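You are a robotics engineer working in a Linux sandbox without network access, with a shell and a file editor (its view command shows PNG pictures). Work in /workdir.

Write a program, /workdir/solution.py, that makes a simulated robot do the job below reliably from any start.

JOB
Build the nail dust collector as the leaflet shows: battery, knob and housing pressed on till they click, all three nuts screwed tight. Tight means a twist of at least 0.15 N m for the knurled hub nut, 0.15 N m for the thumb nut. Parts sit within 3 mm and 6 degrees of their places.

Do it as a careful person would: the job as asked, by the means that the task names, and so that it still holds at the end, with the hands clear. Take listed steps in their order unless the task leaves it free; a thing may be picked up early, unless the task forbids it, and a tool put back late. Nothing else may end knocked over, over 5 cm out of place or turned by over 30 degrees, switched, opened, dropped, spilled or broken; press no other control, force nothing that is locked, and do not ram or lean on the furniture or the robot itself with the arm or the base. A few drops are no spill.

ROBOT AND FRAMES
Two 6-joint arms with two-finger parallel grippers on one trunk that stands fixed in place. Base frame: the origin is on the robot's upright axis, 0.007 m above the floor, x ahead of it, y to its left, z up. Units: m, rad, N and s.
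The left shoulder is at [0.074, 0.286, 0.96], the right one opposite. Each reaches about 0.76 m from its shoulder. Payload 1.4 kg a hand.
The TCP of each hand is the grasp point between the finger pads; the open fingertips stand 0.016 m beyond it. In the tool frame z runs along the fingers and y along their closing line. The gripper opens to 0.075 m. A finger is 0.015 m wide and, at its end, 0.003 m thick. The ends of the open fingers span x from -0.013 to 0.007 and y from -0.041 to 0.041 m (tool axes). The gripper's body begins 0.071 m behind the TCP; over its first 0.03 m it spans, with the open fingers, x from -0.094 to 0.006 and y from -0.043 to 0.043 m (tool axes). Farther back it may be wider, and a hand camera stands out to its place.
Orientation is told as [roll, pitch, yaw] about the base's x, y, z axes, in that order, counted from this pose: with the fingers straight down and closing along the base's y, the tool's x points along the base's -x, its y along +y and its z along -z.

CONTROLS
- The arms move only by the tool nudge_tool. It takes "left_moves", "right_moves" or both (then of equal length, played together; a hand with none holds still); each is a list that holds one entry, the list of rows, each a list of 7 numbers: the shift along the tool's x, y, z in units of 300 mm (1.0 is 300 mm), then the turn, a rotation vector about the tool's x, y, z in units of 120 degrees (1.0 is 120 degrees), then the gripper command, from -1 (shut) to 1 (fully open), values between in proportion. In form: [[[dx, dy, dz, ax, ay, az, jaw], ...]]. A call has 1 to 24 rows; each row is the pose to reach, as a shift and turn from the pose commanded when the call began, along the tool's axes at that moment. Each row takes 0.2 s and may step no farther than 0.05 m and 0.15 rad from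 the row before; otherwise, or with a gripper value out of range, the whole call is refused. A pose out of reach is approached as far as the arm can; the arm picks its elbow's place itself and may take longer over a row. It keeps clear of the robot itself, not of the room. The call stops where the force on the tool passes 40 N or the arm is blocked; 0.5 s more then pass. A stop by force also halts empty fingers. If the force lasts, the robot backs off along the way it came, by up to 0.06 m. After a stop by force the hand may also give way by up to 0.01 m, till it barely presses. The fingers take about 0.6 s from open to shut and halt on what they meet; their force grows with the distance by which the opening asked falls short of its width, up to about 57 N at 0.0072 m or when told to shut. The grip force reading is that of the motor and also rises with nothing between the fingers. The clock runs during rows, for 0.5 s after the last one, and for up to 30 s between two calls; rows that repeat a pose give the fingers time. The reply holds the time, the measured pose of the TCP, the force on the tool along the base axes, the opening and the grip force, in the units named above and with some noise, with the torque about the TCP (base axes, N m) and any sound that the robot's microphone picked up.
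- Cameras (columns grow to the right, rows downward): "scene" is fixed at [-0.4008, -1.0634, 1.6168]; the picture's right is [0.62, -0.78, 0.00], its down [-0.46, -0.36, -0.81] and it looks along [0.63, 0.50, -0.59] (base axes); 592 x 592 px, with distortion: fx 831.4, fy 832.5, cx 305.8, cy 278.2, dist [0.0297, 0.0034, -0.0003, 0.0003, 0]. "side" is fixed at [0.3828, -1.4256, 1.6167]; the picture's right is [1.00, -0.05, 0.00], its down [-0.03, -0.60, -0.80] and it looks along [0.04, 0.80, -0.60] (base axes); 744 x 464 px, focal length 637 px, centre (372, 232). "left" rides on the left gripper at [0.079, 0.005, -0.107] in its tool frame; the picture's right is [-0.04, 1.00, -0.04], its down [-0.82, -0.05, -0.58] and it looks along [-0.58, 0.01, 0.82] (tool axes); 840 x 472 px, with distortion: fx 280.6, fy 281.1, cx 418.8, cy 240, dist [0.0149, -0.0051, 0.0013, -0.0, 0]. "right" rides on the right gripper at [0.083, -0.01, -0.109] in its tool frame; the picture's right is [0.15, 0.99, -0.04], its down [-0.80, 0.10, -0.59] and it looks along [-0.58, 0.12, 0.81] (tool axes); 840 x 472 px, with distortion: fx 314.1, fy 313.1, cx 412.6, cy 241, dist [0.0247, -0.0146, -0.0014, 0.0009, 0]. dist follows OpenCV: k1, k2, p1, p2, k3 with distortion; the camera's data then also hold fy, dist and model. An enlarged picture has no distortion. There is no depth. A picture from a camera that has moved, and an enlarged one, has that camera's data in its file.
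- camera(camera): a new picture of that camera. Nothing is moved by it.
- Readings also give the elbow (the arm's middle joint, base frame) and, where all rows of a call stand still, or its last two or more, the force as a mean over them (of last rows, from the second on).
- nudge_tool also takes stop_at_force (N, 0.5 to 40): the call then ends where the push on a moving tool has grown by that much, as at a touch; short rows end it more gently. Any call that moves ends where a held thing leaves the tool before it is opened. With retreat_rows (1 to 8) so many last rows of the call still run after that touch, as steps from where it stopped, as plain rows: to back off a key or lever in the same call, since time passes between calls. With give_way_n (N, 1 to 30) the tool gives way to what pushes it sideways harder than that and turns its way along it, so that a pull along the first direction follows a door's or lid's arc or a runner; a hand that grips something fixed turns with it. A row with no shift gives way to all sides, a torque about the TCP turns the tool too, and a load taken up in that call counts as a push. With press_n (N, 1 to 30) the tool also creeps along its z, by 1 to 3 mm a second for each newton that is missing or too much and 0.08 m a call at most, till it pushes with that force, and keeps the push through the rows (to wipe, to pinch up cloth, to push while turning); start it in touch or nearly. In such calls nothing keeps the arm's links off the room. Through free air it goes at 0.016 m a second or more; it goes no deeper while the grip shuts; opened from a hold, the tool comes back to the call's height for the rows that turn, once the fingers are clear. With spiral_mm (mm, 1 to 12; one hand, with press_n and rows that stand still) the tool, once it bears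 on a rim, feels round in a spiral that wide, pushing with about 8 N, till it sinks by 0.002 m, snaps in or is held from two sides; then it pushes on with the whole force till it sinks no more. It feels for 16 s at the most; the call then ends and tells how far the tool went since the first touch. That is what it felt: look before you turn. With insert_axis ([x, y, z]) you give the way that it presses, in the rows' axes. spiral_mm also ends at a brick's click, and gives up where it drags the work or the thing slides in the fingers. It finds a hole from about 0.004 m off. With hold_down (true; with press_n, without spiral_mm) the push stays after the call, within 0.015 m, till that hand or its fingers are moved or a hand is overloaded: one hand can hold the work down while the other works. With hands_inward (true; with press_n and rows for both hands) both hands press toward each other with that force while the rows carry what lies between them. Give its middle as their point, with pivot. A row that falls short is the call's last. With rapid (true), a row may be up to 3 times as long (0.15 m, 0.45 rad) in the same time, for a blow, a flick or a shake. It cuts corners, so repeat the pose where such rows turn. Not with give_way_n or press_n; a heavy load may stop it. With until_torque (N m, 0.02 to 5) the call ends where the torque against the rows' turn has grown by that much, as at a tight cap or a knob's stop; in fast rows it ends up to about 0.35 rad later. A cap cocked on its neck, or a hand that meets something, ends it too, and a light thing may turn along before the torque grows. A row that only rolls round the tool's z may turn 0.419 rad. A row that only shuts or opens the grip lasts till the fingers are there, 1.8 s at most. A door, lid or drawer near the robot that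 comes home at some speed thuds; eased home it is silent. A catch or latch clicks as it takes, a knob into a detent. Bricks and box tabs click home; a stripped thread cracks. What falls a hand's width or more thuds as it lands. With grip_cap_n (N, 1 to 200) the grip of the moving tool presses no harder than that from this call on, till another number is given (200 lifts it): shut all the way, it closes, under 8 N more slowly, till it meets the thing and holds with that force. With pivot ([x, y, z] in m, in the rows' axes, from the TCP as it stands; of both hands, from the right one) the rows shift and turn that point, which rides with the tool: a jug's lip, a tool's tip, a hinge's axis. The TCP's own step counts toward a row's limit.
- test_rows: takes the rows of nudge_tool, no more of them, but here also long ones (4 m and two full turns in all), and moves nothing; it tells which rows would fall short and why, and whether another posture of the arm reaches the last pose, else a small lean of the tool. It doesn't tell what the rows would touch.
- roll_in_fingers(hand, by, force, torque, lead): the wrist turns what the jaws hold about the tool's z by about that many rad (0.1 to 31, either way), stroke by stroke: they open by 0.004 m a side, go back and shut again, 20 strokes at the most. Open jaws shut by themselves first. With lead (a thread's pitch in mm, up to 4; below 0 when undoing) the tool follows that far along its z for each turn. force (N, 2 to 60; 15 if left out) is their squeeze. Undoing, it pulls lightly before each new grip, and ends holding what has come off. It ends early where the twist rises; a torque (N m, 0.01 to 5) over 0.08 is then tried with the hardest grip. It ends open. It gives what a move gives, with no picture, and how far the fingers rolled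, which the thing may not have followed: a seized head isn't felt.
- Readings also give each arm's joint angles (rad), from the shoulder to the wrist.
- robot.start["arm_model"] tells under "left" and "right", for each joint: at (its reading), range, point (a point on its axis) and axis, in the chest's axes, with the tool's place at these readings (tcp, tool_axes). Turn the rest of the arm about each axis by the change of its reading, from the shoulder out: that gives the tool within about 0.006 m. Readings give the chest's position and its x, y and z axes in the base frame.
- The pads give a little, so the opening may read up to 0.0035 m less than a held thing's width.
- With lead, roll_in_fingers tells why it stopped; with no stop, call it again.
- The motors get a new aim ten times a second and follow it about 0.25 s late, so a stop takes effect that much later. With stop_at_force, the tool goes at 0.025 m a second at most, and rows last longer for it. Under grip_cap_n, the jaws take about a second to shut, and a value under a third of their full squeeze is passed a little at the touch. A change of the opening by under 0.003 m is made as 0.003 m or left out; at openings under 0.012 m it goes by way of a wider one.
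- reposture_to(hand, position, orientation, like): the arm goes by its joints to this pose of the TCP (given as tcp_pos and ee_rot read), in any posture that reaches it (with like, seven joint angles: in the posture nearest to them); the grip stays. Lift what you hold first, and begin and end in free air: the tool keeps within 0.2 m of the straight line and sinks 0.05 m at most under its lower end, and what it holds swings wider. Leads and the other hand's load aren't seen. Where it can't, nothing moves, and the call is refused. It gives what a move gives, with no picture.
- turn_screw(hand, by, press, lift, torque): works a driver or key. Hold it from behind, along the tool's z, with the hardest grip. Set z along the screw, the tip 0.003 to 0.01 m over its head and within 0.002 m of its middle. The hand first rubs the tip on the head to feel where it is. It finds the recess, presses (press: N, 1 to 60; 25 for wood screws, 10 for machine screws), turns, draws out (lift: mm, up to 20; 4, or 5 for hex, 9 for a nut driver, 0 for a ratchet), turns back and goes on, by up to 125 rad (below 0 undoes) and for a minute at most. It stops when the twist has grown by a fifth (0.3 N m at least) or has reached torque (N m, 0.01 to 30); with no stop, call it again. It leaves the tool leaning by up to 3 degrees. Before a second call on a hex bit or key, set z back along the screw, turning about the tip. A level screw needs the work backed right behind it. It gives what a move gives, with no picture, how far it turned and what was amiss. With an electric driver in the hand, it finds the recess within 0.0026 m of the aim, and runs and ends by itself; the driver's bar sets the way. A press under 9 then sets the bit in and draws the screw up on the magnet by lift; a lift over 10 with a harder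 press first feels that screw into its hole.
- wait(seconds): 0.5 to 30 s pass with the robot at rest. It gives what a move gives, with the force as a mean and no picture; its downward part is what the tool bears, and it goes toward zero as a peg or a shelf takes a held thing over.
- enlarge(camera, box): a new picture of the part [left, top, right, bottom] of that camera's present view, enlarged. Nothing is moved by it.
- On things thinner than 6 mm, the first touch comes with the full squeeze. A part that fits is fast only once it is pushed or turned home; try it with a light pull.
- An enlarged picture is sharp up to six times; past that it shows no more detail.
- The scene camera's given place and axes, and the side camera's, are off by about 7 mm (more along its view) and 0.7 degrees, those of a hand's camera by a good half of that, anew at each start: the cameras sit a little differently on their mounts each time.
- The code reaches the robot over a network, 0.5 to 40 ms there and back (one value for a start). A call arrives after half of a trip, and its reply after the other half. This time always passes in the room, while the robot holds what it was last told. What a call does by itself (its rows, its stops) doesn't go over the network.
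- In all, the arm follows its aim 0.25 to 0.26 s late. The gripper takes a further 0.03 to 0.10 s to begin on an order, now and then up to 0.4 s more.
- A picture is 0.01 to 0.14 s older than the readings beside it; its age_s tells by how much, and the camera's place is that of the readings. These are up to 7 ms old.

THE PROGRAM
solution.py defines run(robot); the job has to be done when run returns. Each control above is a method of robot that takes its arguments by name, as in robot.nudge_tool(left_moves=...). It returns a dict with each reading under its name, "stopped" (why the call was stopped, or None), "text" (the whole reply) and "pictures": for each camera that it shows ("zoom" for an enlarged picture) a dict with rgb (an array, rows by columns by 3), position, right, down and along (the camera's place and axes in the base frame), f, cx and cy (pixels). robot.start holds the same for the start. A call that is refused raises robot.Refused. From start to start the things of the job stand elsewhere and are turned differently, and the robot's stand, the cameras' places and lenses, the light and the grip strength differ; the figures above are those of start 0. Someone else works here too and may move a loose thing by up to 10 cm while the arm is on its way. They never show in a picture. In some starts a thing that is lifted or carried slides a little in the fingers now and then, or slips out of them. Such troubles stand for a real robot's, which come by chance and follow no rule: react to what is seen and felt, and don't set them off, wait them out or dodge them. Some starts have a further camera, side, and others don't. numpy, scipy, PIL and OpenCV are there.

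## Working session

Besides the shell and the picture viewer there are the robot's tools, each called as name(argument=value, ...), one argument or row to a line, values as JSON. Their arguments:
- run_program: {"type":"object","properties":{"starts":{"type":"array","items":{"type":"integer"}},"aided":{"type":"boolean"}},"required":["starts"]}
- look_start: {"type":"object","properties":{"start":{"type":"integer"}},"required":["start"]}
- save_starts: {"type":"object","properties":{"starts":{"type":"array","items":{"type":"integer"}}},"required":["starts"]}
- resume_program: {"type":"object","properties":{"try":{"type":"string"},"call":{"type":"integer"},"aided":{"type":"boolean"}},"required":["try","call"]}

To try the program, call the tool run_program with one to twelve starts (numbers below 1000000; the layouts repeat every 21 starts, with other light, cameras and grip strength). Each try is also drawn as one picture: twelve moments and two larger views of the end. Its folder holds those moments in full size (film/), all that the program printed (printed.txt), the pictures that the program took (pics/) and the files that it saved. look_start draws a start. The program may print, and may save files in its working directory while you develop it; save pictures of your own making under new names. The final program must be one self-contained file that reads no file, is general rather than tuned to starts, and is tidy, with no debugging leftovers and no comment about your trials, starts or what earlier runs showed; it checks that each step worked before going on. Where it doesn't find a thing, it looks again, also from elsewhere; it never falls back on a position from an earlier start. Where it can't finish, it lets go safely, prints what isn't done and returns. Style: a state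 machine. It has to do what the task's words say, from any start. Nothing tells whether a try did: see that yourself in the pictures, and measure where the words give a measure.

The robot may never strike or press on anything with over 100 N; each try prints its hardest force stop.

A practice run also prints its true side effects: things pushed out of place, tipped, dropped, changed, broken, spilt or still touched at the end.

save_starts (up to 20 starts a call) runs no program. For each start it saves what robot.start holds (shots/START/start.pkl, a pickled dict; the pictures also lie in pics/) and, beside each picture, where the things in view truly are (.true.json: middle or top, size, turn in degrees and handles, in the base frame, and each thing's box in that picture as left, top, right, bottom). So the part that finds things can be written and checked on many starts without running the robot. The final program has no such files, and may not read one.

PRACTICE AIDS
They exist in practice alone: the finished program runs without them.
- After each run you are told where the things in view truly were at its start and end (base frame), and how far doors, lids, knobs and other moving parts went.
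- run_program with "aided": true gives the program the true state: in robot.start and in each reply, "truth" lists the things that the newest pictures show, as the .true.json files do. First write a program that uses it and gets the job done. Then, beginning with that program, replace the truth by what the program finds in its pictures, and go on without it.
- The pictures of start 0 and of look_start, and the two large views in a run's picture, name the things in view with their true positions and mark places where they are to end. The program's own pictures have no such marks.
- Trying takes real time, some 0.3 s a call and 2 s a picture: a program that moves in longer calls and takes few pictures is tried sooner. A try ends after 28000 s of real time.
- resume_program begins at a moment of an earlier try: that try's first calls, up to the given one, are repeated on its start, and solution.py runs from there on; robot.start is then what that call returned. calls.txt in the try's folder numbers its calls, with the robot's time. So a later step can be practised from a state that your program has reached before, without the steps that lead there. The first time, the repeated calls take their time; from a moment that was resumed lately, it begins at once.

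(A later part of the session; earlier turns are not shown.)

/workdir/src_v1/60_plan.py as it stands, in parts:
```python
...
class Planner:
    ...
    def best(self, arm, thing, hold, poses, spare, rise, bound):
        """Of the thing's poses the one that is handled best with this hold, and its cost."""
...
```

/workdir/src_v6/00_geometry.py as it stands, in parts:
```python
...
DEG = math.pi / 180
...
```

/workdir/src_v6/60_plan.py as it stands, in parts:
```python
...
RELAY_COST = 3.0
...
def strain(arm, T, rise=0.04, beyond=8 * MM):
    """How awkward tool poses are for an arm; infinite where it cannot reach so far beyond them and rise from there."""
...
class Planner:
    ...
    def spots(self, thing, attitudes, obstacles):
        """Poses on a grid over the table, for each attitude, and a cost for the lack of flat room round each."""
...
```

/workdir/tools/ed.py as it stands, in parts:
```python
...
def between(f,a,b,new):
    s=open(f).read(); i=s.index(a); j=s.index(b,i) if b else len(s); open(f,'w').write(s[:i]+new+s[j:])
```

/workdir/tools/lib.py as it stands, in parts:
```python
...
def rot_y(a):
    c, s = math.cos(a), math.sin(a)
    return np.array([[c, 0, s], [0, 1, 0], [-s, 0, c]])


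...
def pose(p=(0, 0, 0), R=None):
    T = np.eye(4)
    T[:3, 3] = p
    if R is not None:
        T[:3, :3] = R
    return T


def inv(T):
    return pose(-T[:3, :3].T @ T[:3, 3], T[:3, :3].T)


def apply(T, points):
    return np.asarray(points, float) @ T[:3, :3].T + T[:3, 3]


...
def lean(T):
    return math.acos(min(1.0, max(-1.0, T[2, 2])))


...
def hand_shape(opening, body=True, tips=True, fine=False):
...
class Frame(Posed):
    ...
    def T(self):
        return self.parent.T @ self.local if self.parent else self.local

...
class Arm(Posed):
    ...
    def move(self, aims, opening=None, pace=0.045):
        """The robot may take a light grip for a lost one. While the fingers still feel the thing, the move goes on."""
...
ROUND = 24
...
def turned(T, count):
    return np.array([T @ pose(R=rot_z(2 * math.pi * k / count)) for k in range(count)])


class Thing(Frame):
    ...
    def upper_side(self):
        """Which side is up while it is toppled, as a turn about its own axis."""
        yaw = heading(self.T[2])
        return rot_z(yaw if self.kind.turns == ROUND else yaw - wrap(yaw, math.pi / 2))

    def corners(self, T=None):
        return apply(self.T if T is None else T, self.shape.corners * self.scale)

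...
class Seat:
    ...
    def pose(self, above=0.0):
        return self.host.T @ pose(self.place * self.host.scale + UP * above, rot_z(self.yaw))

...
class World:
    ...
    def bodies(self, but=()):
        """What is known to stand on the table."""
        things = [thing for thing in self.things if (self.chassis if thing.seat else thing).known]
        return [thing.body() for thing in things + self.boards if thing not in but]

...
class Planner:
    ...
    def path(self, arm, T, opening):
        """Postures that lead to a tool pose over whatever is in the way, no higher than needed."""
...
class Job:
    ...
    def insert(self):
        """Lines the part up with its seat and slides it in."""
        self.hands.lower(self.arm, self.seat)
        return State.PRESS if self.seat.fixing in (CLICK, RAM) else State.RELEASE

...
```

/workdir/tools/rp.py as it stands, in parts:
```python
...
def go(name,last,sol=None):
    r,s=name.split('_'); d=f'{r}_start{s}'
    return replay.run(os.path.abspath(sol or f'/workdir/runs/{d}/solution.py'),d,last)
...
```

```bash
cd /workdir && cat src/50_kit.py src/55_world.py
```

```text
# ---------------------------------------------------------------- the parts, how they are held and where they go

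ROUND = 24
CLICK, RAM, THREAD = "pressed on till it clicks", "used crosswise to press the housing home", "screwed tight"


class Kind:
    """turns: how often it looks the same in a full turn. grips: (point in mm, width in mm, yaws in degrees).
    repeats: shifts along its x (mm) after which it looks much the same."""

    def __init__(self, name, shape, colour, turns, grips, count=1, flips=False, repeats=()):
        self.name, self.shape, self.colour, self.turns, self.count = name, shape, colour, turns, count
        self.grips = [(np.array(point) * MM, width * MM, yaw * DEG) for point, width, yaws in grips for yaw in yaws]
        self.flip = pose(2 * shape.middle, rot_x(math.pi)) if flips else None
        self.small = shape.extent < 0.04
        self.least_score = 0.5 if self.small else 0.4
        self.lookalikes = [pose((x * MM, 0, 0)) for x in repeats]
        if turns == 2 and not self.small:
            self.lookalikes.append(pose(R=rot_z(90 * DEG)))

    def attitudes(self, dropped):
        """The ways in which it may lie about. A large part that was dropped may lean on something."""
        step = (30 if self.turns == ROUND else 10 if self.small or dropped else 6) * DEG
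        if not self.grips:
            return [rot_z(yaw * DEG) for yaw in range(-120, -59, 3)]
        ways = [(np.eye(3), self.turns)]
        if self.turns == ROUND:
            ways += [(rot_y(90 * DEG), 1 if self.flip is None else 2), (rot_y(35 * DEG), 1)]
        elif self.small:
            ways += [(rot_y(90 * DEG) @ rot_z(k * math.pi / 8), 1) for k in range(8)]
        elif dropped:
            ways += [(rot_exp(rot_z(k * math.pi / 3 / ring)[0] * 14 * DEG * ring), self.turns)
                     for ring in (1, 2) for k in range(6 * ring)]
        return [rot_z(yaw) @ R for R, turns in ways for yaw in np.arange(0, 2 * math.pi / turns - 1e-6, step)]


CHASSIS = Kind("chassis", chassis_shape(), GREY, 1, [((68, y, 22), 54, (90, 270)) for y in (-40, 0, 40)])
KNOB = Kind("knob", knob_shape(), PINK, ROUND, [((0, 0, 9.5), 22, [0])])
BATTERY = Kind("battery", battery_shape(), GREEN, 2, [((0, 0, 29), 46, [0]), ((0, 0, 29), 34, [90])])
DAMPER = Kind("damper", ring_shape(6.97, 10.75, BLUE), BLUE, ROUND, [((0, 0, 8.5), 14, [0])], 4, True)
MOTOR = Kind("motor", motor_shape(), BLACK, 4, [((0, 0, 12.5), 34, range(0, 90, 15))])
IMPELLER = Kind("impeller", impeller_shape(), GREEN, 6, [((0, 0, 17.5), 32, range(0, 60, 15))])
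HUB_NUT = Kind("hub nut", ring_shape(10.9, 12.15, BRASS), BRASS, ROUND, [((0, 0, 9.5), 22, [0])], 1, True)
HOUSING = Kind("housing", housing_shape(), GREY, 2, [((58, y, 50), 8, (90, 270)) for y in (0, -25, 25)]
               + [((x, 58, 50), 8, (0, 180)) for x in (-30, 30)])
FILTER = Kind("filter", filter_shape(), BLACK, 2, [((35, 0, 18), 3, (90, 270)), ((35, 0, 18), 32, (0, 180))])
GRILLE = Kind("grille", grille_shape(), PINK, 2, [((0, 0, 12.5), 12, [90]), ((0, 0, 12.5), 60, [0])], repeats=span(14))
THUMB_NUT = Kind("thumb nut", ring_shape(11.45, 13.1, BLACK), BLACK, ROUND, [((0, 0, 9.5), 23, [0])], 2, True)
LEAFLET = Kind("leaflet", leaflet_shape(), PAPER, 1, [])
KIT = [IMPELLER, GRILLE, FILTER, MOTOR, CHASSIS, LEAFLET, HOUSING, BATTERY, KNOB, HUB_NUT, DAMPER, THUMB_NUT]


def turned(T, count):
    return np.array([T @ pose(R=rot_z(2 * math.pi * k / count)) for k in range(count)])


class Thing(Frame):
    def __init__(self, belief, kind):
        super().__init__(belief, None, np.eye(4), np.zeros(6))
        self.kind, self.name, self.shape = kind, kind.name, kind.shape
        self.known, self.dropped, self.seat, self.score, self.scaled = False, False, None, 1.0, kind is not LEAFLET

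    @property
    def scale(self):
        return self.belief.scale if self.scaled else 1.0

    @property
    def middle(self):
        return apply(self.T, self.shape.middle * self.scale)

    @property
    def toppled(self):
        return self.kind.small and lean(self.T) > 45 * DEG

    @property
    def upper_side(self):
        """Which side is up while it is toppled, as a turn about its own axis."""
        yaw = heading(self.T[2])
        return rot_z(yaw if self.kind.turns == ROUND else yaw - wrap(yaw, math.pi / 2))

    def corners(self, T=None):
        return apply(self.T if T is None else T, self.shape.corners * self.scale)

    def body(self, T=None):
        return self.shape, self.scale, self.T if T is None else T


class Board(Frame):
    THICKNESS = 8 * MM
    known = True

    def __init__(self, belief, side):
        super().__init__(belief, None, np.eye(4), np.zeros(6))
        self.half, self.shape = side / 2, Shape(15)
        self.shape.box(span(self.half / MM), span(self.half / MM), (0, self.THICKNESS / MM), SLATE)
        self.shape.done()

    def lay(self, table, landmark, local):
        """Puts it on the table, as well known as the landmark beside it."""
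        self.put(landmark, table.T @ local, spread((2, 2, 30), (10, 10, 1)))
        self.attach(table)
        self.pin(local, spread((1e4, 1e4, 0.1), (0.02, 0.02, 1e3)))

    def body(self):
        return self.shape, 1.0, self.T


class Seat:
    """Where a part goes on its host (mm), how far it slides in (mm), and how it is made fast."""

    def __init__(self, kind, landmarks, place, depth, fixing=None, turns=None, yaw=0.0):
        self.kind, self.landmarks, self.host, self.fixing = kind, landmarks, landmarks[0], fixing
        self.place, self.depth, self.turns, self.yaw = np.array(place) * MM, depth * MM, turns or kind.turns, yaw
        self.thing, self.done, self.retried = None, False, False

    def pose(self, above=0.0):
        return self.host.T @ pose(self.place * self.host.scale + UP * above, rot_z(self.yaw))

    @property
    def mouth(self):
        return self.depth * self.host.scale

    def nearest(self, T, above=0.0):
        """The pose over this seat that is the least turned from T."""
        own = self.pose(above)
        yaw = heading((inv(own) @ T)[:3, 0])
        return own @ pose(R=rot_z(yaw if self.turns == ROUND else yaw - wrap(yaw, 2 * math.pi / self.turns)))

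    def misfit(self, thing):
        """How far a thing is beside and above this seat, and how far it is turned from it."""
        d = inv(self.nearest(thing.T)) @ thing.T
        return norm(d[:2, 3]), d[2, 3], norm(rot_log(d[:3, :3]))

    @property
    def proud(self):
        """How high a thing may seem to rest here. A nut rests on its thread."""
        return self.mouth - 1.5 * MM if self.fixing == THREAD else 4 * MM

    def holds(self, thing):
        beside, above, turn = self.misfit(thing)
        return beside < 4 * MM and turn < 8 * DEG and above + 0.5 * turn * thing.shape.extent < self.proud

    def take(self, thing, home):
        """Enters that a thing is in this seat, and whether it is all the way down."""
        thing.attach(self.host)
        thing.loosen(spread((0, 0, 3 * home), 0))
        thing.pin(inv(self.host.T) @ self.nearest(thing.T), spread((0.3, 0.3, 0.4 if home else 1e3), 0.4))
        thing.seat, self.thing = self, thing

    def vacate(self):
        self.thing.seat = None
        self.thing, self.done = None, False


def leaflet_steps(chassis, motor, impeller, housing, grille):
    """The housing clicks only under a push on its middle, so the grille serves as a bar across its rim."""
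    posts = [(FAN_X + x, y, PLATE_TOP) for x in span(POST) for y in span(POST)]
    return [Seat(KNOB, [chassis], (*KNOB_SHAFT, 34), 10, CLICK),
            Seat(BATTERY, [chassis], (*BAY, BAY_FLOOR), POD_TOP - BAY_FLOOR, CLICK),
            *[Seat(DAMPER, [chassis], post, 22) for post in posts],
            Seat(MOTOR, [chassis], (FAN_X, 0, 23), 11),
            Seat(IMPELLER, [motor, chassis], (0, 0, 18), 29, turns=ROUND),
            Seat(HUB_NUT, [motor, impeller, chassis], (0, 0, 36), 11, THREAD),
            Seat(HOUSING, [chassis], (FAN_X, 0, 13.3), 9),
            Seat(GRILLE, [housing, chassis], (0, 0, 72.8), 17, RAM, yaw=90 * DEG),
            Seat(FILTER, [housing, chassis], (0, 0, 62.7), 10),
            Seat(GRILLE, [housing, chassis], (0, 0, 72.8), 17),
            *[Seat(THUMB_NUT, [housing, grille, chassis], (0, y, 76.8), 11.9, THREAD) for y in span(STUD_Y)]]


# ---------------------------------------------------------------- the robot and the table

class World:
    FIT_ERROR, SQUASHED_FIT_ERROR = spread((0.12, 0.12, 0.5), 0.25), spread((0.15, 0.15, 40), 2)

    def __init__(self, robot):
        self.robot, self.belief = robot, Belief()
        self.left, self.right = self.arms = [Arm(robot, self.belief, side) for side in ("left", "right")]
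        self.fixed = [Camera(self.belief, name, robot.start["pictures"][name])
                      for name in ("scene", "side") if name in robot.start["pictures"]]
        self.table = Frame(self.belief, None, pose((0, 0, self.right.base[2] - 0.22)), spread((0, 0, 15), 0))
        self.things = [Thing(self.belief, kind) for kind in KIT for _ in range(kind.count)]
        self.chassis, self.housing, self.boards = self.all(CHASSIS)[0], self.all(HOUSING)[0], []

    def all(self, kind):
        return [thing for thing in self.things if thing.kind is kind]

    def loose(self):
        """The parts that lie about."""
        return [thing for thing in self.things if thing.known and not thing.seat and thing.kind not in (CHASSIS, LEAFLET)]

    def bodies(self, but=()):
        """What is known to stand on the table."""
        things = [thing for thing in self.things if (self.chassis if thing.seat else thing).known]
        return [thing.body() for thing in things + self.boards if thing not in but]

    def lose(self, thing):
        """Gives a thing up for lost. The chassis will be sought with all that is built on it."""
        thing.known = bool(thing.seat)
        if thing is self.chassis:
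            whole = Shape(0)
            for part in [thing] + [part for part in self.things if part.seat]:
                T = part.seen_from(thing)
                whole.add(part.kind.shape, pose(T[:3, 3] / (thing.scale * MM), T[:3, :3]))
            thing.shape = whole.done()
        raise Setback(f"the {thing.name} is not where it was expected")

    def cast(self, eye, points, but=()):
        """Where rays from the eye first meet a known thing on their way to the points."""
        share = np.ones(len(points))
        for shape, scale, T in self.bodies(but):
            share = np.minimum(share, shape.hits(apply(inv(T), eye) / scale, apply(inv(T), points) / scale).min(0))
        return eye + (points - eye) * share[:, None]

    def hides(self, thing, eye):
        return norm(self.cast(eye, thing.middle[None], [thing])[0] - thing.middle) > thing.shape.extent

    def ground(self, points, but=()):
        """The heights of what lies under the points."""
        points = points * (1, 1, 0) + UP * self.table.T[2, 3]
        return self.cast(points.mean(0) + 20 * UP, points, but)[:, 2]

    def rest(self, thing):
        """Takes it that a thing lies on what is under it."""
        if thing.kind.flip is not None and thing.T[2, 2] < 0:
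            thing.local = thing.local @ pose(thing.kind.flip[:3, 3] * thing.scale, thing.kind.flip[:3, :3])
        thing.attach(self.table)
        T, corners = thing.local, thing.corners()
        around = np.vstack([thing.middle, corners + unit((corners - thing.middle) * (1, 1, 0)) * 8 * MM])
        under = self.ground(around, [thing]) if self.boards else self.table.T[2, 3] + np.array([0, Board.THICKNESS])
        uneven, foot = np.ptp(under) / MM, corners[:, 2].min()
        height, doubt = (under.min(), 1) if self.boards and foot < under.min() else (np.median(under), 1 + 0.6 * uneven)
        level = pose(T[:3, 3] + UP * (height - foot), rot_exp(np.cross(T[:3, 2], UP)) @ T[:3, :3])
        sway = 1e3 if lean(T) > 12 * DEG else 0.3 + uneven / 4
        thing.pin(level, spread((1e4, 1e4, doubt), (sway, sway, 1e3)))

    def occluders(self, camera, but=()):
        hands = [(hand_shape(round(arm.width / MM), arm.camera is not camera), 1.0, arm.T) for arm in self.arms]
        back = inv(camera.T)
        return [(shape, scale, back @ T) for shape, scale, T in self.bodies(but) + hands]

    def snap(self, camera, points, margin):
        """An enlarged picture of the points with a margin (m) round them, or None if they are out of view."""
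        points, whole = apply(inv(camera.T), points), camera.whole
        points = points[points[:, 2] > 0.03]
        if not len(points):
            return None
        uv, pad = whole.project(points), whole.f * margin / points[:, 2:]
        low, high = np.maximum((uv - pad).min(0), 0), np.minimum((uv + pad).max(0), whole.size)
        if np.any(high - low < 4):
            return None
        half = whole.size * min(1.0, max(np.max((high - low) / whole.size), 1 / 6)) / 2
        middle = np.clip((low + high) / 2, half, whole.size - half)
        return self.picture(camera, [*(middle - half), *(middle + half)])

    def picture(self, camera, box=None):
        box = np.rint(box or [0, 0, *camera.whole.size]).astype(int).tolist()
        picture = self.robot.enlarge(camera=camera.name, box=box)["pictures"]["zoom"]
        if camera.parent:
            camera.parent.note(camera_pose(picture) @ inv(camera.given))
        return View(picture)

    def expect(self, camera, frame):
        """A frame's believed pose in a camera's frame, how that hangs on the state, and its covariance."""
        expected, H = frame.seen_from(camera), frame.jacobian_from(camera)
        if frame.scaled:
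            H[:3, self.belief.states[0]] -= expected[:3, 3]
        return expected, H, H @ self.belief.P @ H.T + np.diag(spread(0.5, 0.4) ** 2)

    def accept(self, camera, frame, fit):
        _, H, _ = self.expect(camera, frame)
        before, ray, far = self.belief.scale, unit(fit.T[:3, 3]), norm(fit.T[:3, 3])
        axes = twice(rot_exp(np.cross(UP, ray)))
        squashed = any(arm.load is frame and frame.kind is DAMPER for arm in self.arms)
        error = (self.SQUASHED_FIT_ERROR if squashed else self.FIT_ERROR) * np.repeat([max(1.0, far / 0.2), 1.0], 3)
        error[2] = math.hypot(error[2], far * 0.6 / np.ptp(fit.outline.uv, axis=0).max() / max(fit.share, 0.3))
        soften = np.linalg.inv(np.eye(6) + fit.information @ axes @ np.diag(error ** 2) @ axes.T)

        def residual():
            size = self.belief.scale / before if frame.scaled else 1.0
            return gap(pose(fit.T[:3, 3] * size, fit.T[:3, :3]), frame.seen_from(camera))

        self.belief.update(H, soften @ fit.information, residual, soften @ fit.pull)

    @staticmethod
    def match(view, shape, scale, expected, covariance, others):
        """The best fit of a shape near where it is expected."""
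        middle = apply(expected, shape.middle * scale)
        L, across = lever(middle - expected[:3, 3]), np.eye(3) - np.outer(unit(middle), unit(middle))
        radius = 3 * math.sqrt(np.linalg.eigvalsh(across @ (L @ covariance @ L.T)[:3, :3] @ across)[-1])
        fits = [Fit(view, shape, scale, expected, expected, covariance, others,
                    min(30.0, max(8.0, min(radius, 3 * MM) * view.f / middle[2])))]
        if fits[0].score < 0.8 or radius > 4 * MM:
            telling = np.eye(3) - np.outer(expected[:3, 2], expected[:3, 2]) * (shape.extent < 0.02)
            variances, axes = np.linalg.eigh(telling @ covariance[3:, 3:] @ telling)
            step = max(4 * DEG, 2.5 * MM / shape.extent)
            count = min(8, int(2.5 * math.sqrt(variances[-1]) / step + 0.5))
            poses = [pose(middle, rot_exp(axes[:, -1] * k * step)) @ shifted(expected, -middle)
                     for k in range(-count, count + 1)]
            fits += [Fit(view, shape, scale, start, expected, covariance, others, reach)
                     for _, start, reach in search(view, shape, scale, poses, radius + 3 * MM, others, 2)]
        for fit in fits:
            d = gap(fit.T, expected)
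            fit.surprise = d @ np.linalg.solve(covariance, d)
        return max(fits, key=lambda fit: fit.score - 0.002 * fit.surprise / max(fit.share, 0.25))

    def sight(self, camera, view, thing, rival=-math.inf):
        """Learns from a view where a thing is. Tells whether it was seen, or None if too little of it shows.
        The more its pose surprises, the more plainly that has to beat a rival score."""
        expected, _, covariance = self.expect(camera, thing)
        if not view or apply(expected, thing.shape.middle)[2] < 0.03:
            return False
        fit = self.match(view, thing.shape, thing.scale, expected, covariance, self.occluders(camera, [thing]))
        shaded = thing.seat or thing.kind is DAMPER and thing.parent in self.arms
        least = max(rival + 0.08 + 0.015 * fit.surprise, 0.37 if shaded else thing.kind.least_score)
        if fit.score < least or fit.surprise > 60:
            return False
        if fit.count < 60 and fit.share < (0.05 if fit.score > 0.75 else 0.12):
            return None
        self.accept(camera, thing, fit)
        thing.score = fit.score
        return True

    def sight_load(self, arm, view, slip):
        """Sees that the held thing is there. Its pose is changed only if it plainly has slid between the fingers."""
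        thing, camera, certain = arm.load, arm.camera, self.belief.P.copy()
        if not view:
            return False
        T, others = thing.seen_from(camera), self.occluders(camera, [thing])
        still = Fit(view, thing.shape, thing.scale, T, T, np.diag(spread(0.03, 0.03) ** 2), others, 4)
        if still.score > 0.9 * thing.score:
            return True
        slide = 2.0 if thing.kind is DAMPER else 0.6
        thing.loosen(slip * spread((slide, 0.15, slide), (0.4, 7, 0.4)), pose(PINCH))
        thing.loosen(spread((0, 0, 4 * (slip - 1)), 0), inv(arm.T))
        if self.sight(camera, view, thing, still.score):
            return True
        self.belief.P = certain
        return still.score > 0.6 * thing.score

    def look(self, camera, thing):
        return self.sight(camera, self.snap(camera, thing.corners(), 0.02), thing)

    def find_fingers(self, arm):
        """Learns how a hand's camera sits from where it sees the fingers."""
        shape = hand_shape(round(arm.width / MM, 1), body=False, fine=True)
        view = self.snap(arm.camera, apply(arm.T, shape.corners[shape.corners[:, 2] > -0.02]), 0.02)
        expected, _, covariance = self.expect(arm.camera, arm)
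        fit = self.match(view, shape, 1.0, expected, covariance, [])
        if fit.score > 0.5:
            self.accept(arm.camera, arm, fit)
        return fit.score > 0.5
```

```bash
cd /workdir && cat /tmp/t339.py; cat tools/rp.py; cat tools/cache.py
```

```text
import sys; sys.path.insert(0,'/workdir/tools')
import rp,numpy as np,time
S=rp.go('040_339',99); J=S.JOB; w=J.world; arm=J.arm; b=arm.load; L0=b.local.copy()
def trial():
    for a in (-25,-18,-12,-6,0,6,12):
        for dz in (0,-4):
            b.local=S.pose(S.PINCH+np.array([0,0,dz*1e-3]),S.rot_y(a*S.DEG))@S.pose(-S.PINCH)@L0; t=time.time()
            m=J.planner.bring(b,J.seat); print((a,dz,round(float(m.cost),1),round(time.time()-t,1)),end=' ')
    print()
trial()
import inspect,textwrap
src=textwrap.dedent(inspect.getsource(S.Planner.relay)).replace('[:3000]','[:None if arm.load else 3000]'); d={}; exec(src,S.__dict__,d); S.Planner.relay=d['relay']
trial()
"""rp.py RUN_START last_call [solution]: replays and draws the believed world to /tmp/m.png; importable"""
import sys,os; sys.path.insert(0,'/workdir/tools')
import replay,cv2,top,numpy as np
def go(name,last,sol=None):
    r,s=name.split('_'); d=f'{r}_start{s}'
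    return replay.run(os.path.abspath(sol or f'/workdir/runs/{d}/solution.py'),d,last)
if __name__=='__main__':
    S=go(sys.argv[1],int(sys.argv[2]),*sys.argv[3:]); J=S.JOB; w=J.world
    cv2.imwrite('/tmp/m.png',top.top(w,[J.move.thing.body(J.move.goal)] if J.move.arm else []))
    for b in w.boards: print(b.T[:3,3]*1e3,b.half*2,S.heading(b.T[:3,0])/S.DEG)
    print([(t['centre'],t['size'],t['yaw']) for t in S.REC.start.get('truth') or [] if 'board' in t['name']])
def upgrade(m):
    """puts the present src's functions and methods into a replayed module"""
    import ast,glob
    src=''.join(open(f).read() for f in sorted(glob.glob('/workdir/src/*.py')))
    for n in ast.parse(src).body:
        if isinstance(n,ast.FunctionDef) and n.name not in('run','hand_shape'): exec(compile(ast.Module([n],[]),'new','exec'),m.__dict__)
        if isinstance(n,ast.ClassDef) and hasattr(m,n.name):
            for f in n.body:
                if isinstance(f,ast.FunctionDef) and 'super()' not in ast.unparse(f):
                    d={}; exec(compile(ast.Module([f],[]),'new','exec'),m.__dict__,d); setattr(getattr(m,n.name),f.name,d[f.name])
def view(m,name,call):
    import rlog
    r,s=name.split('_'); p=rlog.load(f'{r}_start{s}')[call][2]['pictures']['zoom']; return m.View(dict(p,rgb=cv2.imread(p['file'])[...,::-1]))
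"""cache.py RUN_DIR...: the program's state at the start of each INSERT, to /workdir/cache"""
import sys,os,pickle; sys.path.insert(0,'/workdir/tools')
import replay
sys.setrecursionlimit(10000); os.makedirs('/workdir/cache',exist_ok=True)
for d in sys.argv[1:]:
    def hook(S):
        @S.wrapm(S.Job,'insert')
        def _(f,J):
            names={id(v):k for k,v in S.__dict__.items() if isinstance(v,S.Kind) or isinstance(v,type) and v.__module__=='sol'}
            names.update({id(v.shape):k+'.shape' for k,v in S.__dict__.items() if isinstance(v,S.Kind)}); names[id(S.REC)]='REC'; names[id(J.errand)]='None'
            if J.troubled: names[id(J.troubled)]='None'
            class P(pickle.Pickler):
                def persistent_id(s,o): return names.get(id(o))
            for t in J.world.things: t.__dict__.pop('still',None)
            S.ALL.clear(); n=S.REC.n; tmp=f'/workdir/cache/{d}.tmp'; k=J.seats.index(J.seat)
            with open(tmp,'wb') as o: P(o).dump(J)
            try: return f(J)
            finally: os.rename(tmp,f'/workdir/cache/{d}-{k}-{n}-{S.REC.n}.pkl')
    replay.run(f'/workdir/runs/{d}/solution.py',d,10**6,hook)
```

```bash
cd /workdir && cat src/45_motion.py src/40_belief.py src/22_hand.py; cat exp/dev.py
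```

```text
# ---------------------------------------------------------------- moving an arm

class Setback(Exception):
    """A step did not go as planned."""


class Arm(Posed):
    """An arm's readings and commands. T is where its tool is believed to be in truth."""
    OFFSET = np.array([20, 20, 20, 25, 25, 50]) * 1e-3
    SLACK = np.array([2.5, 1.2, 1.5, 4, 4, 6]) * 1e-3
    SAG = np.array([3, 4, 12]) * 1e-3
    SLACK_TRAVEL = np.array([0.01, 0.1, 0.1, 0.05, 0.02, 0.02])

    def __init__(self, robot, belief, side):
        self.robot, self.belief, self.side = robot, belief, side
        self.sign = 1 if side == "right" else -1
        chest, model = np.array(robot.start["chest position"]), robot.start["arm_model"][side]
        self.base = chest + (0.06, -0.3 * self.sign, 0.0)
        self.faults = np.zeros(15)
        self.states = belief.enlist(self, np.concatenate([self.OFFSET, self.SLACK, self.SAG]))
        self.q, self.force, self.opening, self.load, self.clicked = None, np.zeros(3), FULL_OPENING, None, False
        self.read(robot.start)
        U, _, V = np.linalg.svd(np.array(model["tool_axes"]).T)
        self.note(pose(chest + model["tcp"], U @ V))
        self.aim = self.reading
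        self.camera = Camera(belief, side, robot.start["pictures"][side], self)

    def read(self, reply):
        roll, pitch, yaw = reply[self.side + "_ee_rot"]
        self.note(pose(reply[self.side + "_tcp_pos"], rot_z(yaw) @ rot_y(pitch) @ rot_x(roll) @ rot_y(math.pi)))
        self.width, self.squeeze = reply[self.side + "_gripper_width"], reply[self.side + "_grip_force"]
        self.grips = self.width > 0.4 * MM and self.squeeze > 0.6
        heard = str(reply.get("heard"))
        self.clicked = (self.clicked or "snap" in heard or "click" in heard) and "pop" not in heard
        self.twist = reply[self.side + "_ft_torque"][2]
        before, self.force = self.force, np.array(reply[self.side + "_contact_force"])
        self.doubt(max(0.0, norm(self.force - before) - 3) / 4)

    def doubt(self, times):
        """The joints may have given way by so many times their slack."""
        slack = self.states[6:12]
        self.belief.P[slack, slack] += (times * self.SLACK) ** 2

    def note(self, reading):
        """Takes a new reading of the tool's pose. What was known of the joints' slack fades as they move."""
        q = inverse(self.base, reading)
        if self.q is not None:
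            moved = np.abs(q - self.q)
            kept = np.exp(-(moved + 0.1 * moved.max()) / self.SLACK_TRAVEL)
            slack, P = self.states[6:12], self.belief.P
            self.faults[6:12] *= kept
            P[slack] *= kept[:, None]
            P[:, slack] *= kept
            P[slack, slack] += (1 - kept ** 2) * self.SLACK ** 2
        self.reading, self.q = reading, q
        self.effect = self.fault_effect(q)
        self.correct(0.0)

    def fault_effect(self, q):
        """How offsets, slack and sag under the arm's own weight add to the joint angles."""
        _, points, axes = forward(self.base, q)
        middles = [(points[1] + points[2]) / 2, (points[2] + points[3]) / 2, points[4] + 0.04 * axes[5]]
        weights = [-14.4 * UP, -9.6 * UP, -14.4 * UP]
        effect = np.hstack([np.eye(6), np.eye(6), np.zeros((6, 3))])
        for i in range(3):
            effect[i + 1, 12 + i] = np.cross(middles[i:] - points[i + 1], weights[i:]).sum(0) @ axes[1]
        return effect

    def correct(self, change):
        self.faults += change
        self.true_q = self.q + self.effect @ self.faults
        self.T = forward(self.base, self.true_q)[0]

    def jacobian(self):
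        T, points, axes = forward(self.base, self.true_q)
        J = np.zeros((6, Belief.SIZE))
        J[:, self.states] = np.vstack([np.cross(axes, T[:3, 3] - points).T, axes.T]) @ self.effect
        return J

    def within_reach(self, T):
        q = inverse(self.base, T)
        bent = q + max(0.0, JOINT_LOW[2] - q[2]) * np.array([0, -0.49, 1, -0.51, 0, 0])
        return T if leeway(q) > 0 else forward(self.base, np.clip(bent, JOINT_LOW, JOINT_HIGH))[0]

    def aims_for(self, postures):
        """The commands that lead the arm, which is now in free air, through these true joint angles."""
        lag = inverse(self.base, self.aim) - self.q
        return [forward(self.base, q + lag - self.fault_effect(q) @ self.faults)[0] for q in postures]

    def play(self, aims, opening=None, pace=0.045, **options):
        """Commands these poses one after the other, by pace (m) a row. Tells why it was stopped, if it was."""
        self.opening = self.opening if opening is None else min(opening, FULL_OPENING)
        aims = dense([self.aim] + [self.within_reach(aim) for aim in aims], pace)
        for first in range(0, len(aims), 18):
            steps = [inv(self.aim) @ aim for aim in aims[first:first + 18]]
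            rows = [[*(S[:3, 3] / 0.3), *(rot_log(S[:3, :3]) / (120 * DEG)), 2 * self.opening / FULL_OPENING - 1]
                    for S in steps]
            reply = self.robot.nudge_tool(**{self.side + "_moves": [np.array(rows).tolist()]}, **options)
            self.read(reply)
            self.aim = self.reading if reply["stopped"] else aims[first + len(steps) - 1]
            if reply["stopped"]:
                return reply["stopped"]
        return None

    def move(self, aims, opening=None, pace=0.045):
        """The robot may take a light grip for a lost one. While the fingers still feel the thing, the move goes on."""
        for _ in range(4):
            stopped = self.play(aims, opening, pace)
            if not (stopped and "left the tool" in stopped and self.opening and self.grips):
                break
            aims = aims[np.argmin([norm(gap(aim, self.reading)[:3]) for aim in aims]):]
        if stopped:
            raise Setback(f"the {self.side} arm was stopped: {stopped}")

    def rise(self, dz, pace=0.015):
        self.move([raised(self.aim, dz)], pace=pace)

    def relax(self, dz=0.0):
        """Ends whatever push the tool gives, and rises by so much."""
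        self.move([raised(self.reading, dz)] * 2, pace=0.006)

    def go(self, T, gain=1.0, pace=0.01):
        """Moves the tool straight towards a true pose, and lets it come to rest."""
        self.move([nudged(self.aim, gap(T, self.T) * gain)] * 3, pace=pace)

    def jaws(self, opening):
        if self.play([self.aim] * (3 if opening else 1), opening):
            self.play([self.aim] * 2, opening)

    def pinch(self, opening):
        """Closes the fingers lightly on a soft thing, at about this opening. If they overshoot, they start afresh."""
        for attempt in range(8):
            if attempt:
                self.jaws(opening + (6 + attempt) * MM)
            for _ in range(5):
                before = self.width
                if not self.play([self.aim] * 10, opening) and abs(self.width - before) < 0.15 * MM:
                    break
            if -0.3 * MM < self.width - opening < 0.9 * MM:
                if self.squeeze > 1.7:
                    return
                opening -= 0.15 * MM


def dense(poses, pace=0.045):
    """The poses after the first, with as many between them as the rows' limits need."""
    rows = []
    for A, B in zip(poses, poses[1:]):
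        d = gap(B, A)
        count = int(max(norm(d[:3]) / pace, norm(d[3:]) / 0.145)) + 1
        rows += [nudged(A, d * (k + 1) / count) for k in range(count)]
    return rows


# ---------------------------------------------------------------- what is believed about all poses

class Belief:
    """One error-state Kalman filter for the arms' faults, the cameras' mounts, the kit's size and all poses."""
    SIZE = 200

    def __init__(self):
        self.P = np.zeros((self.SIZE, self.SIZE))
        self.members, self.used, self.scale = [], 0, 1.0
        self.states = self.enlist(self, [0.05])

    def enlist(self, member, sigmas):
        states = self.used + np.arange(len(sigmas))
        self.P[states, states] = np.square(sigmas)
        self.members.append(member)
        self.used += len(sigmas)
        return states

    def correct(self, change):
        self.scale *= math.exp(change[0])

    def update(self, H, information, residual, pull=0.0):
        """residual() is what was measured less what is believed."""
        PH = self.P @ H.T
        gain = PH @ np.linalg.inv(np.eye(len(H)) + information @ H @ PH)
        done = np.zeros(self.SIZE)
        for _ in range(2):
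            change = gain @ (information @ (residual() + H @ done) + pull) - done
            done += change
            for member in self.members:
                member.correct(change[member.states])
        self.P -= gain @ information @ PH.T
        self.P = (self.P + self.P.T) / 2


class Posed:
    """Something with a pose T, and a jacobian that tells how the filter's state nudges it."""
    scaled = False

    def seen_from(self, other):
        return inv(other.T) @ self.T

    def jacobian_from(self, other):
        T = other.T
        return twice(T[:3, :3].T) @ (self.jacobian() - lever(self.T[:3, 3] - T[:3, 3]) @ other.jacobian())


class Frame(Posed):
    """An uncertain pose that rides on a parent, or stands in the base frame."""

    def __init__(self, belief, parent, local, sigmas):
        self.belief, self.parent, self.local = belief, parent, local
        self.states = belief.enlist(self, sigmas)

    @property
    def T(self):
        return self.parent.T @ self.local if self.parent else self.local

    def correct(self, change):
        self.local = nudged(self.local, change)

    def jacobian(self):
        J, R = np.zeros((6, Belief.SIZE)), np.eye(3)
        if self.parent:
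            R = self.parent.T[:3, :3]
            J = lever(R @ self.local[:3, 3]) @ self.parent.jacobian()
        J[:, self.states] = twice(R)
        return J

    def attach(self, parent):
        H, P = self.jacobian_from(parent), self.belief.P
        self.local, self.parent = self.seen_from(parent), parent
        P[self.states] = H @ P
        P[:, self.states] = P @ H.T

    def loosen(self, sigmas, pivot=None):
        """It may have moved by so much: along its parent's axes, or along and about those of a pose on its parent."""
        L = np.eye(6) if pivot is None else lever(self.local[:3, 3] - pivot[:3, 3]) @ twice(pivot[:3, :3])
        self.belief.P[np.ix_(self.states, self.states)] += L @ np.diag(sigmas ** 2) @ L.T

    def put(self, parent, T, sigmas):
        self.parent, self.local = parent, inv(parent.T) @ T
        self.belief.P[self.states] = self.belief.P[:, self.states] = 0.0
        self.loosen(sigmas)

    def pin(self, local, sigmas):
        """Takes it as measured that the frame has this pose on its parent."""
        self.belief.update(self.jacobian_from(self.parent), np.diag(sigmas ** -2.0), lambda: gap(local, self.local))


def camera_pose(picture):
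    U, _, V = np.linalg.svd(np.array([picture["right"], picture["down"], picture["along"]]).T)
    return pose(picture["position"], U @ V)


class Camera(Frame):
    def __init__(self, belief, name, picture, arm=None):
        self.name, self.whole = name, View(picture)
        self.given = inv(arm.reading) @ camera_pose(picture) if arm else camera_pose(picture)
        super().__init__(belief, arm, self.given, spread(5, 0.4) if arm else spread(9, 0.7))


# ---------------------------------------------------------------- the hand, in mm in the tool frame

# Sections of a finger: z, front x, back x, and its inner and outer face counted from the opening.
FINGER = [(16.2, 6.3, -2.6, 0.6, 1.9), (14.7, 7.0, -5.5, 0.0, 2.8), (-10.5, 6.5, -27.7, 0.6, 7.6),
          (-16.5, 6.9, -33.0, 1.1, 9.5), (-47.2, 6.9, -66.0, 3.5, 22.4), (-53.6, 8.3, -87.7, 2.7, 23.7)]
PINCH = np.array([0.0, 0.0, 10 * MM])
FULL_OPENING = 0.075


@functools.lru_cache(maxsize=None)
def hand_shape(opening, body=True, tips=True, fine=False):
    s = Shape(1.0, creases=False)
    for k in (-1, 1):
        rings = [[(x, k * (opening / 2 + y), z) for x, y in ((f, i), (f, o), (b, i + 0.6 * (o - i)), (b, i))]
                 for z, f, b, i, o in FINGER[0 if tips else 3:]]
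        for j, (low, high) in enumerate(zip(rings[1:], rings)):
            s.spacing = (1.2 if j else 0.25) if fine else 12
            s.prism(low, high, BLACK, edges="z" if j else "zt")
    if body:
        s.spacing = 30
        s.box((-94, 8), (-62, 62), (-101, -60), BLACK)
        s.box((-78, -10), (-34, 34), (-200, -101), BLACK)
        s.box((-10, 80), (-8, 8), (-125, -100), BLACK, edges="x")
        s.box((-16, 16), (-20, 20), (-16, 16), BLACK, place=pose((81, 0, -108), rot_y(-35 * DEG)))
    return s.done()

import pickle, sys, traceback, os, time as _time
np.set_printoptions(precision=1, suppress=True, linewidth=220)
START = int(os.getcwd().split('start')[-1].split('_')[0]) if 'start' in os.getcwd() else 0
class Recorder:
    def __init__(s, robot):
        s._r = robot; s.start = robot.start; s.Refused = robot.Refused; s.truth = robot.start.get('truth')
        s._f = open('log.pkl', 'wb'); s._save('start', {}, robot.start); s.n = 0; s.real = 0; s.pics = 0; s.t = 0; s.last = robot.start
        global REC, OUT, FITS; REC = s; OUT = open('my.txt', 'w'); FITS = open('fits.pkl', 'wb')
    def _save(s, name, kw, r):
        d = dict(r); d['pictures'] = {k: {a: b for a, b in v.items() if a != 'rgb'} for k, v in r['pictures'].items()}
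        pickle.dump((name, kw, d), s._f); s._f.flush()
    def __getattr__(s, name):
        def f(**kw):
            if os.path.exists('/workdir/STOP') or _time.time() - T0 > LIMIT: say('TIMEOUT'); raise Quit
            t = _time.time(); s.n += 1
            r = getattr(s._r, name)(**kw); s.real += _time.time() - t; s._save(name, kw, r); s.pics += len(r['pictures'])
            if r.get('truth'): s.truth = r['truth']
            if 'time' in r:
                s.t = r['time']; s.last = r
                extra = {k: v for k, v in r.items() if k not in s.start and k != 'truth' and not any(x in k for x in ('mean force', 'joints allow', 'stops so', 'stopped'))}
                h = 'left' if 'left_moves' in kw else 'right'; rows = kw.get(h + '_moves', [[]])[0]
                say('     mv', h[0], len(rows), 'F', r[h + '_contact_force'], 'M', r[h + '_ft_torque'], 'w', round(r[h + '_gripper_width'] * 1e3, 1), r[h + '_grip_force'], 'z', r[h + '_tcp_pos'][2])
                if r['stopped'] or extra: say('   CALL', name, '|', r['stopped'], extra)
            return r
        return f
class Quit(BaseException): pass
T0 = _time.time(); LIMIT = 9000
def say(*a):
    print(f'[{REC.n} p{REC.pics} {REC.t:.0f}s]', *a, file=OUT, flush=True)
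TRUE = {'collector chassis': CHASSIS, 'fan housing': HOUSING, 'pleated filter': FILTER, 'top grille': GRILLE, 'fan motor': MOTOR, 'impeller': IMPELLER, 'battery pack': BATTERY, 'speed knob': KNOB, 'fan damper': DAMPER, 'knurled hub nut': HUB_NUT, 'thumb nut': THUMB_NUT}
def truth_of(thing):
    c = [t for t in (REC.truth or []) if TRUE.get(t['name']) is thing.kind]
    return min(c, key=lambda t: norm(np.array(t['centre']) - thing.middle)) if c else None
def err(thing):
    t = truth_of(thing)
    return f"err {(thing.middle - t['centre']) * 1e3} tilt {lean(thing.T) / DEG:.0f}/{t['tilt']}" if t else f'tilt {lean(thing.T) / DEG:.0f}'
def wrapm(cls, name):
    def deco(g):
        f = getattr(cls, name); setattr(cls, name, lambda self, *a, **k: g(f, self, *a, **k))
    return deco
ALL = []
@wrapm(Fit, '__init__')
def _(f, self, *a, **k): f(self, *a, **k); ALL.append(self)
_match = World.match
def _m(*a): World.last = _match(*a); return World.last
World.match = staticmethod(_m)
@wrapm(World, 'accept')
def _(f, self, camera, frame, fit): World.last = fit; f(self, camera, frame, fit)
@wrapm(World, 'sight')
def _(f, self, camera, view, thing, *a):
    World.last = None; ref = camera.parent or camera; before = thing.seen_from(ref); ok = f(self, camera, view, thing, *a); F = World.last
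    if F:
        say('    sight', camera.name[0], thing.name, 'ok' if ok else 'NO', '%.2f sh %.2f su %.0f' % (F.score, F.share, F.surprise), gap(thing.seen_from(ref), before) * 1e3, err(thing))
        pickle.dump((REC.pics, thing.name, thing.scale, F.T, F.score, ok), FITS); FITS.flush()
    return ok
@wrapm(World, 'sight_load')
def _(f, self, arm, view, slip):
    ALL.clear(); ok = f(self, arm, view, slip); t = arm.load
    if not ALL: return ok
    t.still = ALL[0]; say('    held', t.name, 'ok' if ok else 'NO', '%.2f/%.2f' % (t.still.score, t.score), err(t))
    pickle.dump((REC.pics, t.name, t.scale, t.seen_from(arm.camera), t.still.score, ok), FITS); return ok
@wrapm(Scout, 'examine')
def _(f, self, camera, thing, place, *a, **k):
    ALL.clear(); ok = f(self, camera, thing, place, *a, **k); F = World.last if ok else max(ALL, key=lambda x: x.score * min(1, x.share / .7), default=None)
    say('    exam', camera.name, thing.name, 'ok' if ok else 'NO', F and '%.2f sh %.2f' % (F.score, F.share), place * 1e3, err(thing) if ok else '')
    if F: pickle.dump((REC.pics, thing.name, thing.scale, F.T, F.score, ok), FITS); FITS.flush()
    return ok
@wrapm(Hands, 'watch')
def _(f, self, arm, thing, landmarks=(), **k):
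    f(self, arm, thing, landmarks, **k)
    if landmarks and JOB.seat:
        d = inv(JOB.seat.nearest(thing.T)) @ thing.T; say('   fit', gap(thing.T, JOB.seat.nearest(thing.T)) * 1e3, 'lag', gap(arm.aim, arm.reading)[:3] * 1e3, 'F', arm.force)
def _state(name):
    @wrapm(Job, name)
    def _(f, self):
        m = self.move; s = self.seat
        say('STATE', name, s and s.kind.name, *([m.thing.name, m.arm.side, 'cost %.1f' % m.cost, 'seat' if m.seat else m.goal[:2, 3] * 1e3, 'r %.2f' % distance_from(m.arm, m.thing.middle), 'tilt %.0f' % (math.acos(-m.hand[2, 2].clip(-1, 1)) / DEG), 'w %.0f' % (m.width * 1e3)] if name in ('approach', 'carry') else []),
            *(['scale %.3f cpu %.0f real %.0f' % (self.world.belief.scale, _time.process_time(), _time.time() - T0)] if name in ('choose', 'finish') else []))
        try: return f(self)
        except Setback as e: say('SETBACK', name, e); raise
        except Exception: say('SETBACK BUG', traceback.format_exc()); raise
for _s in State:
    if _s.name != 'END': _state(_s.name.lower())
def run(robot):
    global JOB
    JOB = Job(Recorder(robot))
    JOB.MOST_SETBACKS = 5
    try: JOB.run()
    except Quit: print('quit')
    say('END', sum(s.done for s in JOB.seats), len(JOB.seats))
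SKIP, UPTO = 0, 15
@wrapm(Job, 'survey')
def _(f, self):
    r = f(self)
    for s in self.seats[:SKIP]: s.done = True
    return r
@wrapm(Job, 'choose')
def _(f, self):
    if UPTO < 15 and all(s.done for s in self.seats[:UPTO]): raise Quit
    return f(self)
```

```bash
cd /workdir && export OMP_NUM_THREADS=1 && cat > /tmp/t339b.py <<'E'
import sys,pickle; sys.path.insert(0,'/workdir/tools')
import rp,numpy as np,time
S=rp.go('040_339',99); J=S.JOB; w=J.world; arm=J.arm; b=arm.load; L0=b.local.copy()
D=S.DEG
print('hand tilt',np.degrees(np.arccos(-arm.T[2,2])), 'x.z',arm.T[2,0],'lean',S.lean(b.T)/D,'width',arm.width)
print('planned goal lean',S.lean(J.move.goal)/D, J.move.cost)
print('local',np.round(L0,3))
for a in (-12,-6,0,6):
    b.local=S.pose(S.PINCH,S.rot_y(a*D))@S.pose(-S.PINCH)@L0
    side=b.upper_side.T
    for tilt in (0,10,90):
        R=S.rot_y(-tilt*D)@side; T=S.pose(R=R); H=T@S.inv(b.local)
        foot=b.corners(T)[:,2].min(); low=S.apply(H,S.hand_shape(round(arm.width/S.MM)).corners)[:,2].min()
        print(a,tilt,'hand tilt %.0f x.z %.2f y.z %.2f lowest-foot %.1f'%(np.degrees(np.arccos(-H[2,2])),H[2,0],H[2,1],(low-foot)*1e3))
E
python /tmp/t339b.py 2>&1 | tail -22; grep -n "STATE approach\|STATE carry" runs/040_start339/my.txt | head -8
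```

```text
stop at 100
quit
hand tilt 25.298998865026235 x.z 0.4256106192904516 lean 88.46018148825239 width 0.0411
planned goal lean 90.0 21.570281310588765
local [[ 0.7 -0.7 -0.  -0. ]
 [ 0.   0.   1.  -0. ]
 [-0.7 -0.7  0.   0. ]
 [ 0.   0.   0.   1. ]]
-12 0 hand tilt 91 x.z -0.01 y.z 1.00 lowest-foot -42.7
-12 10 hand tilt 85 x.z 0.14 y.z 0.99 lowest-foot -45.1
-12 90 hand tilt 56 x.z 0.83 y.z 0.01 lowest-foot -23.7
-6 0 hand tilt 91 x.z -0.00 y.z 1.00 lowest-foot -42.7
-6 10 hand tilt 84 x.z 0.13 y.z 0.99 lowest-foot -43.2
-6 90 hand tilt 50 x.z 0.77 y.z 0.01 lowest-foot -11.9
0 0 hand tilt 91 x.z -0.00 y.z 1.00 lowest-foot -42.8
0 10 hand tilt 84 x.z 0.12 y.z 0.99 lowest-foot -41.3
0 90 hand tilt 44 x.z 0.70 y.z 0.01 lowest-foot 0.1
6 0 hand tilt 91 x.z -0.00 y.z 1.00 lowest-foot -42.8
6 10 hand tilt 83 x.z 0.11 y.z 0.99 lowest-foot -39.3
6 90 hand tilt 38 x.z 0.62 y.z 0.01 lowest-foot 9.2
105:[51 p42 47s] STATE approach knob knob right cost 0.3 seat r 0.28 tilt 7 w 21
117:[61 p46 57s] STATE carry knob knob right cost 0.9 seat r 0.28 tilt 7 w 19
172:[87 p57 77s] STATE approach battery battery right cost 19.9 [ 280. -405.] r 0.19 tilt 42 w 43
186:[99 p62 95s] STATE carry battery battery right cost 21.6 [ 449.7 -350.3] r 0.17 tilt 25 w 41
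199:[109 p64 107s] STATE approach battery battery right cost 8.5 [ 430. -345.] r 0.37 tilt 47 w 43
212:[120 p68 123s] STATE carry battery battery right cost 5.7 [ 430. -345.] r 0.37 tilt 48 w 43
229:[133 p70 137s] STATE approach battery battery right cost 0.5 seat r 0.37 tilt 7 w 32
241:[143 p74 149s] STATE carry battery battery right cost 0.5 seat r 0.37 tilt 6 w 32
```

```bash
cd /workdir && cat > /tmp/e1.py <<'E'
import sys; sys.path.insert(0,'/workdir/tools')
from ed import *
f='/workdir/src/60_plan.py'
between(f,'        askew = (25 if thing.kind.turns == ROUND else 10) * DEG\n','            onward = np.min([cost + strain(arm, standing @ G)','''        askew = (25 if thing.kind.turns == ROUND else 10) * DEG
        side, yaws = thing.upper_side.T if thing.toppled else np.eye(3), turned(np.eye(4), ROUND)[:, :3, :3]
        ways = [(side, 0.0)]
        if thing.toppled:
            ways += [(rot_y(-askew) @ side, 1.0), (rot_y(-math.pi / 2) @ side, 4 * RELAY_COST)]
        if thing.parent in world.arms:
            ways += [(thing.T[:3, :3], 12 * RELAY_COST)]
        for attitude, extra in ways:
            if least + extra >= best.cost:
                break
            goals, costs = self.spots(thing, yaws @ attitude,
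                                      world.bodies([thing, *world.boards, *self.ignored]) + self.reserved)
            standing = goals @ pose(R=attitude.T @ side)
''')
E
cat tools/ed.py; cat tools/replay.py; cat tools/rlog.py; grep -n "def lean" -A4 src/00_geometry.py; tail -3 /tmp/cache.log; ls cache | wc -l; ls cache | grep -e '-9-' | wc -l
```

```text
def sub(f,a,b,n=1):
    s=open(f).read(); assert a in s,(f,a); open(f,'w').write(s.replace(a,b) if n==0 else s.replace(a,b,n))
def between(f,a,b,new):
    s=open(f).read(); i=s.index(a); j=s.index(b,i) if b else len(s); open(f,'w').write(s[:i]+new+s[j:])
"""replay.py solution_file run_dir last_call: dumps every sight's inputs to /tmp/sights/run.pkl"""
import sys,os,pickle,cv2,importlib.util; sys.path.insert(0,'/workdir/tools'); import rlog
def run(sol,d,last,hook=None):
    spec=importlib.util.spec_from_file_location('sol',sol); S=importlib.util.module_from_spec(spec); spec.loader.exec_module(S)
    L=rlog.load(d)
    def full(r):
        r=dict(r); r['pictures']={k:dict(p,rgb=cv2.imread(p['file'])[...,::-1]) for k,p in r['pictures'].items()}
        for p in r['pictures'].values(): p.pop('read')
        return r
    class R:
        start=full(L[0][2]); Refused=RuntimeError; i=0
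        def __getattr__(s,name):
            def f(**kw):
                R.i+=1
                if R.i>min(last,len(L)-1) or L[R.i][0]!=name: print('stop at',R.i); raise S.Quit
                return full(L[R.i][2])
            return f
    os.makedirs('/tmp/rp/'+d,exist_ok=True); os.chdir('/tmp/rp/'+d)
    if hook: hook(S)
    S.run(R()); return S
if __name__=='__main__':
    out=[]
    def hook(S):
        @S.wrapm(S.World,'sight')
        def _(f,self,camera,view,thing,*a):
            e,_,c=self.expect(camera,thing); names={id(t.shape):t.name for t in self.things}; back=S.inv(camera.T)
            others=[(names[id(s)],sc,back@T) for s,sc,T in self.bodies([thing]) if id(s) in names]+[((round(a.width*1e3),a.camera is not camera),1.,back@a.T) for a in self.arms]
            ok=f(self,camera,view,thing,*a)
            if thing.fit: out.append(dict(p=S.REC.pics,name=thing.name,scale=thing.scale,e=e,c=c,others=others,held=thing.parent is camera.parent,ok=ok,score=thing.fit.score,truth=S.truth_of(thing),cam=camera.T))
            return ok
    run(os.path.abspath(sys.argv[1]),sys.argv[2],int(sys.argv[3]),hook); os.makedirs('/tmp/sights',exist_ok=True); pickle.dump(out,open(f'/tmp/sights/{sys.argv[2]}.pkl','wb'))
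import pickle,glob,cv2,numpy as np,os
def load(d):
    """list of (name,kw,reply); picture dicts get 'file' and the last readings as 'read'."""
    if not os.path.isdir(d): d='/workdir/runs/'+d
    L=[];f=open(d+'/log.pkl','rb')
    while 1:
        try:L.append(pickle.load(f))
        except Exception:break
    files=[x for x in sorted(glob.glob(d+'/pics/*.png'),key=lambda x:int(os.path.basename(x).split('_')[0]))]
    first=[x for x in files if os.path.basename(x).startswith('000_')]; files=[x for x in files if x not in first]
    n=sum(len(r['pictures']) for _,_,r in L[1:])
    files=files[max(0,len(files)-n):]
    k=0;last=L[0][2]
    for i,(n,kw,r) in enumerate(L):
        if 'time' in r: last=r
        for c,p in r['pictures'].items():
            if i==0: p['file']=d+f'/pics/000_{c}.png'; p['cam']=c
            else: p['file']=files[k] if k<len(files) else None;k+=1; p['cam']=kw.get('camera',c)
            p['read']=last; p['i']=i
    return L
def pic(L,i): return list(L[i][2]['pictures'].values())[0]
def byname(d):
    D={}
    for l in open('/workdir/runs/'+d+('/my.txt' if os.path.exists('/workdir/runs/'+d+'/my.txt') else '/printed.txt')):
        w=l.split('[')[0].split()
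        if w and w[0].isdigit(): D.setdefault(' '.join(w[1:]) if '[' in l else w[1],[]).append(int(w[0]))
    return D
103:def lean(T):
104-    return math.acos(min(1.0, max(-1.0, T[2, 2])))
105-
106-
107-def hand_axes(yaw, tilt):
The dust collector is built.
GRASP: the right arm was stopped: stopped in row 3 (right hand): the held thing left the tool; the commanded pose is now the measured one
The dust collector is built.
181
12
```

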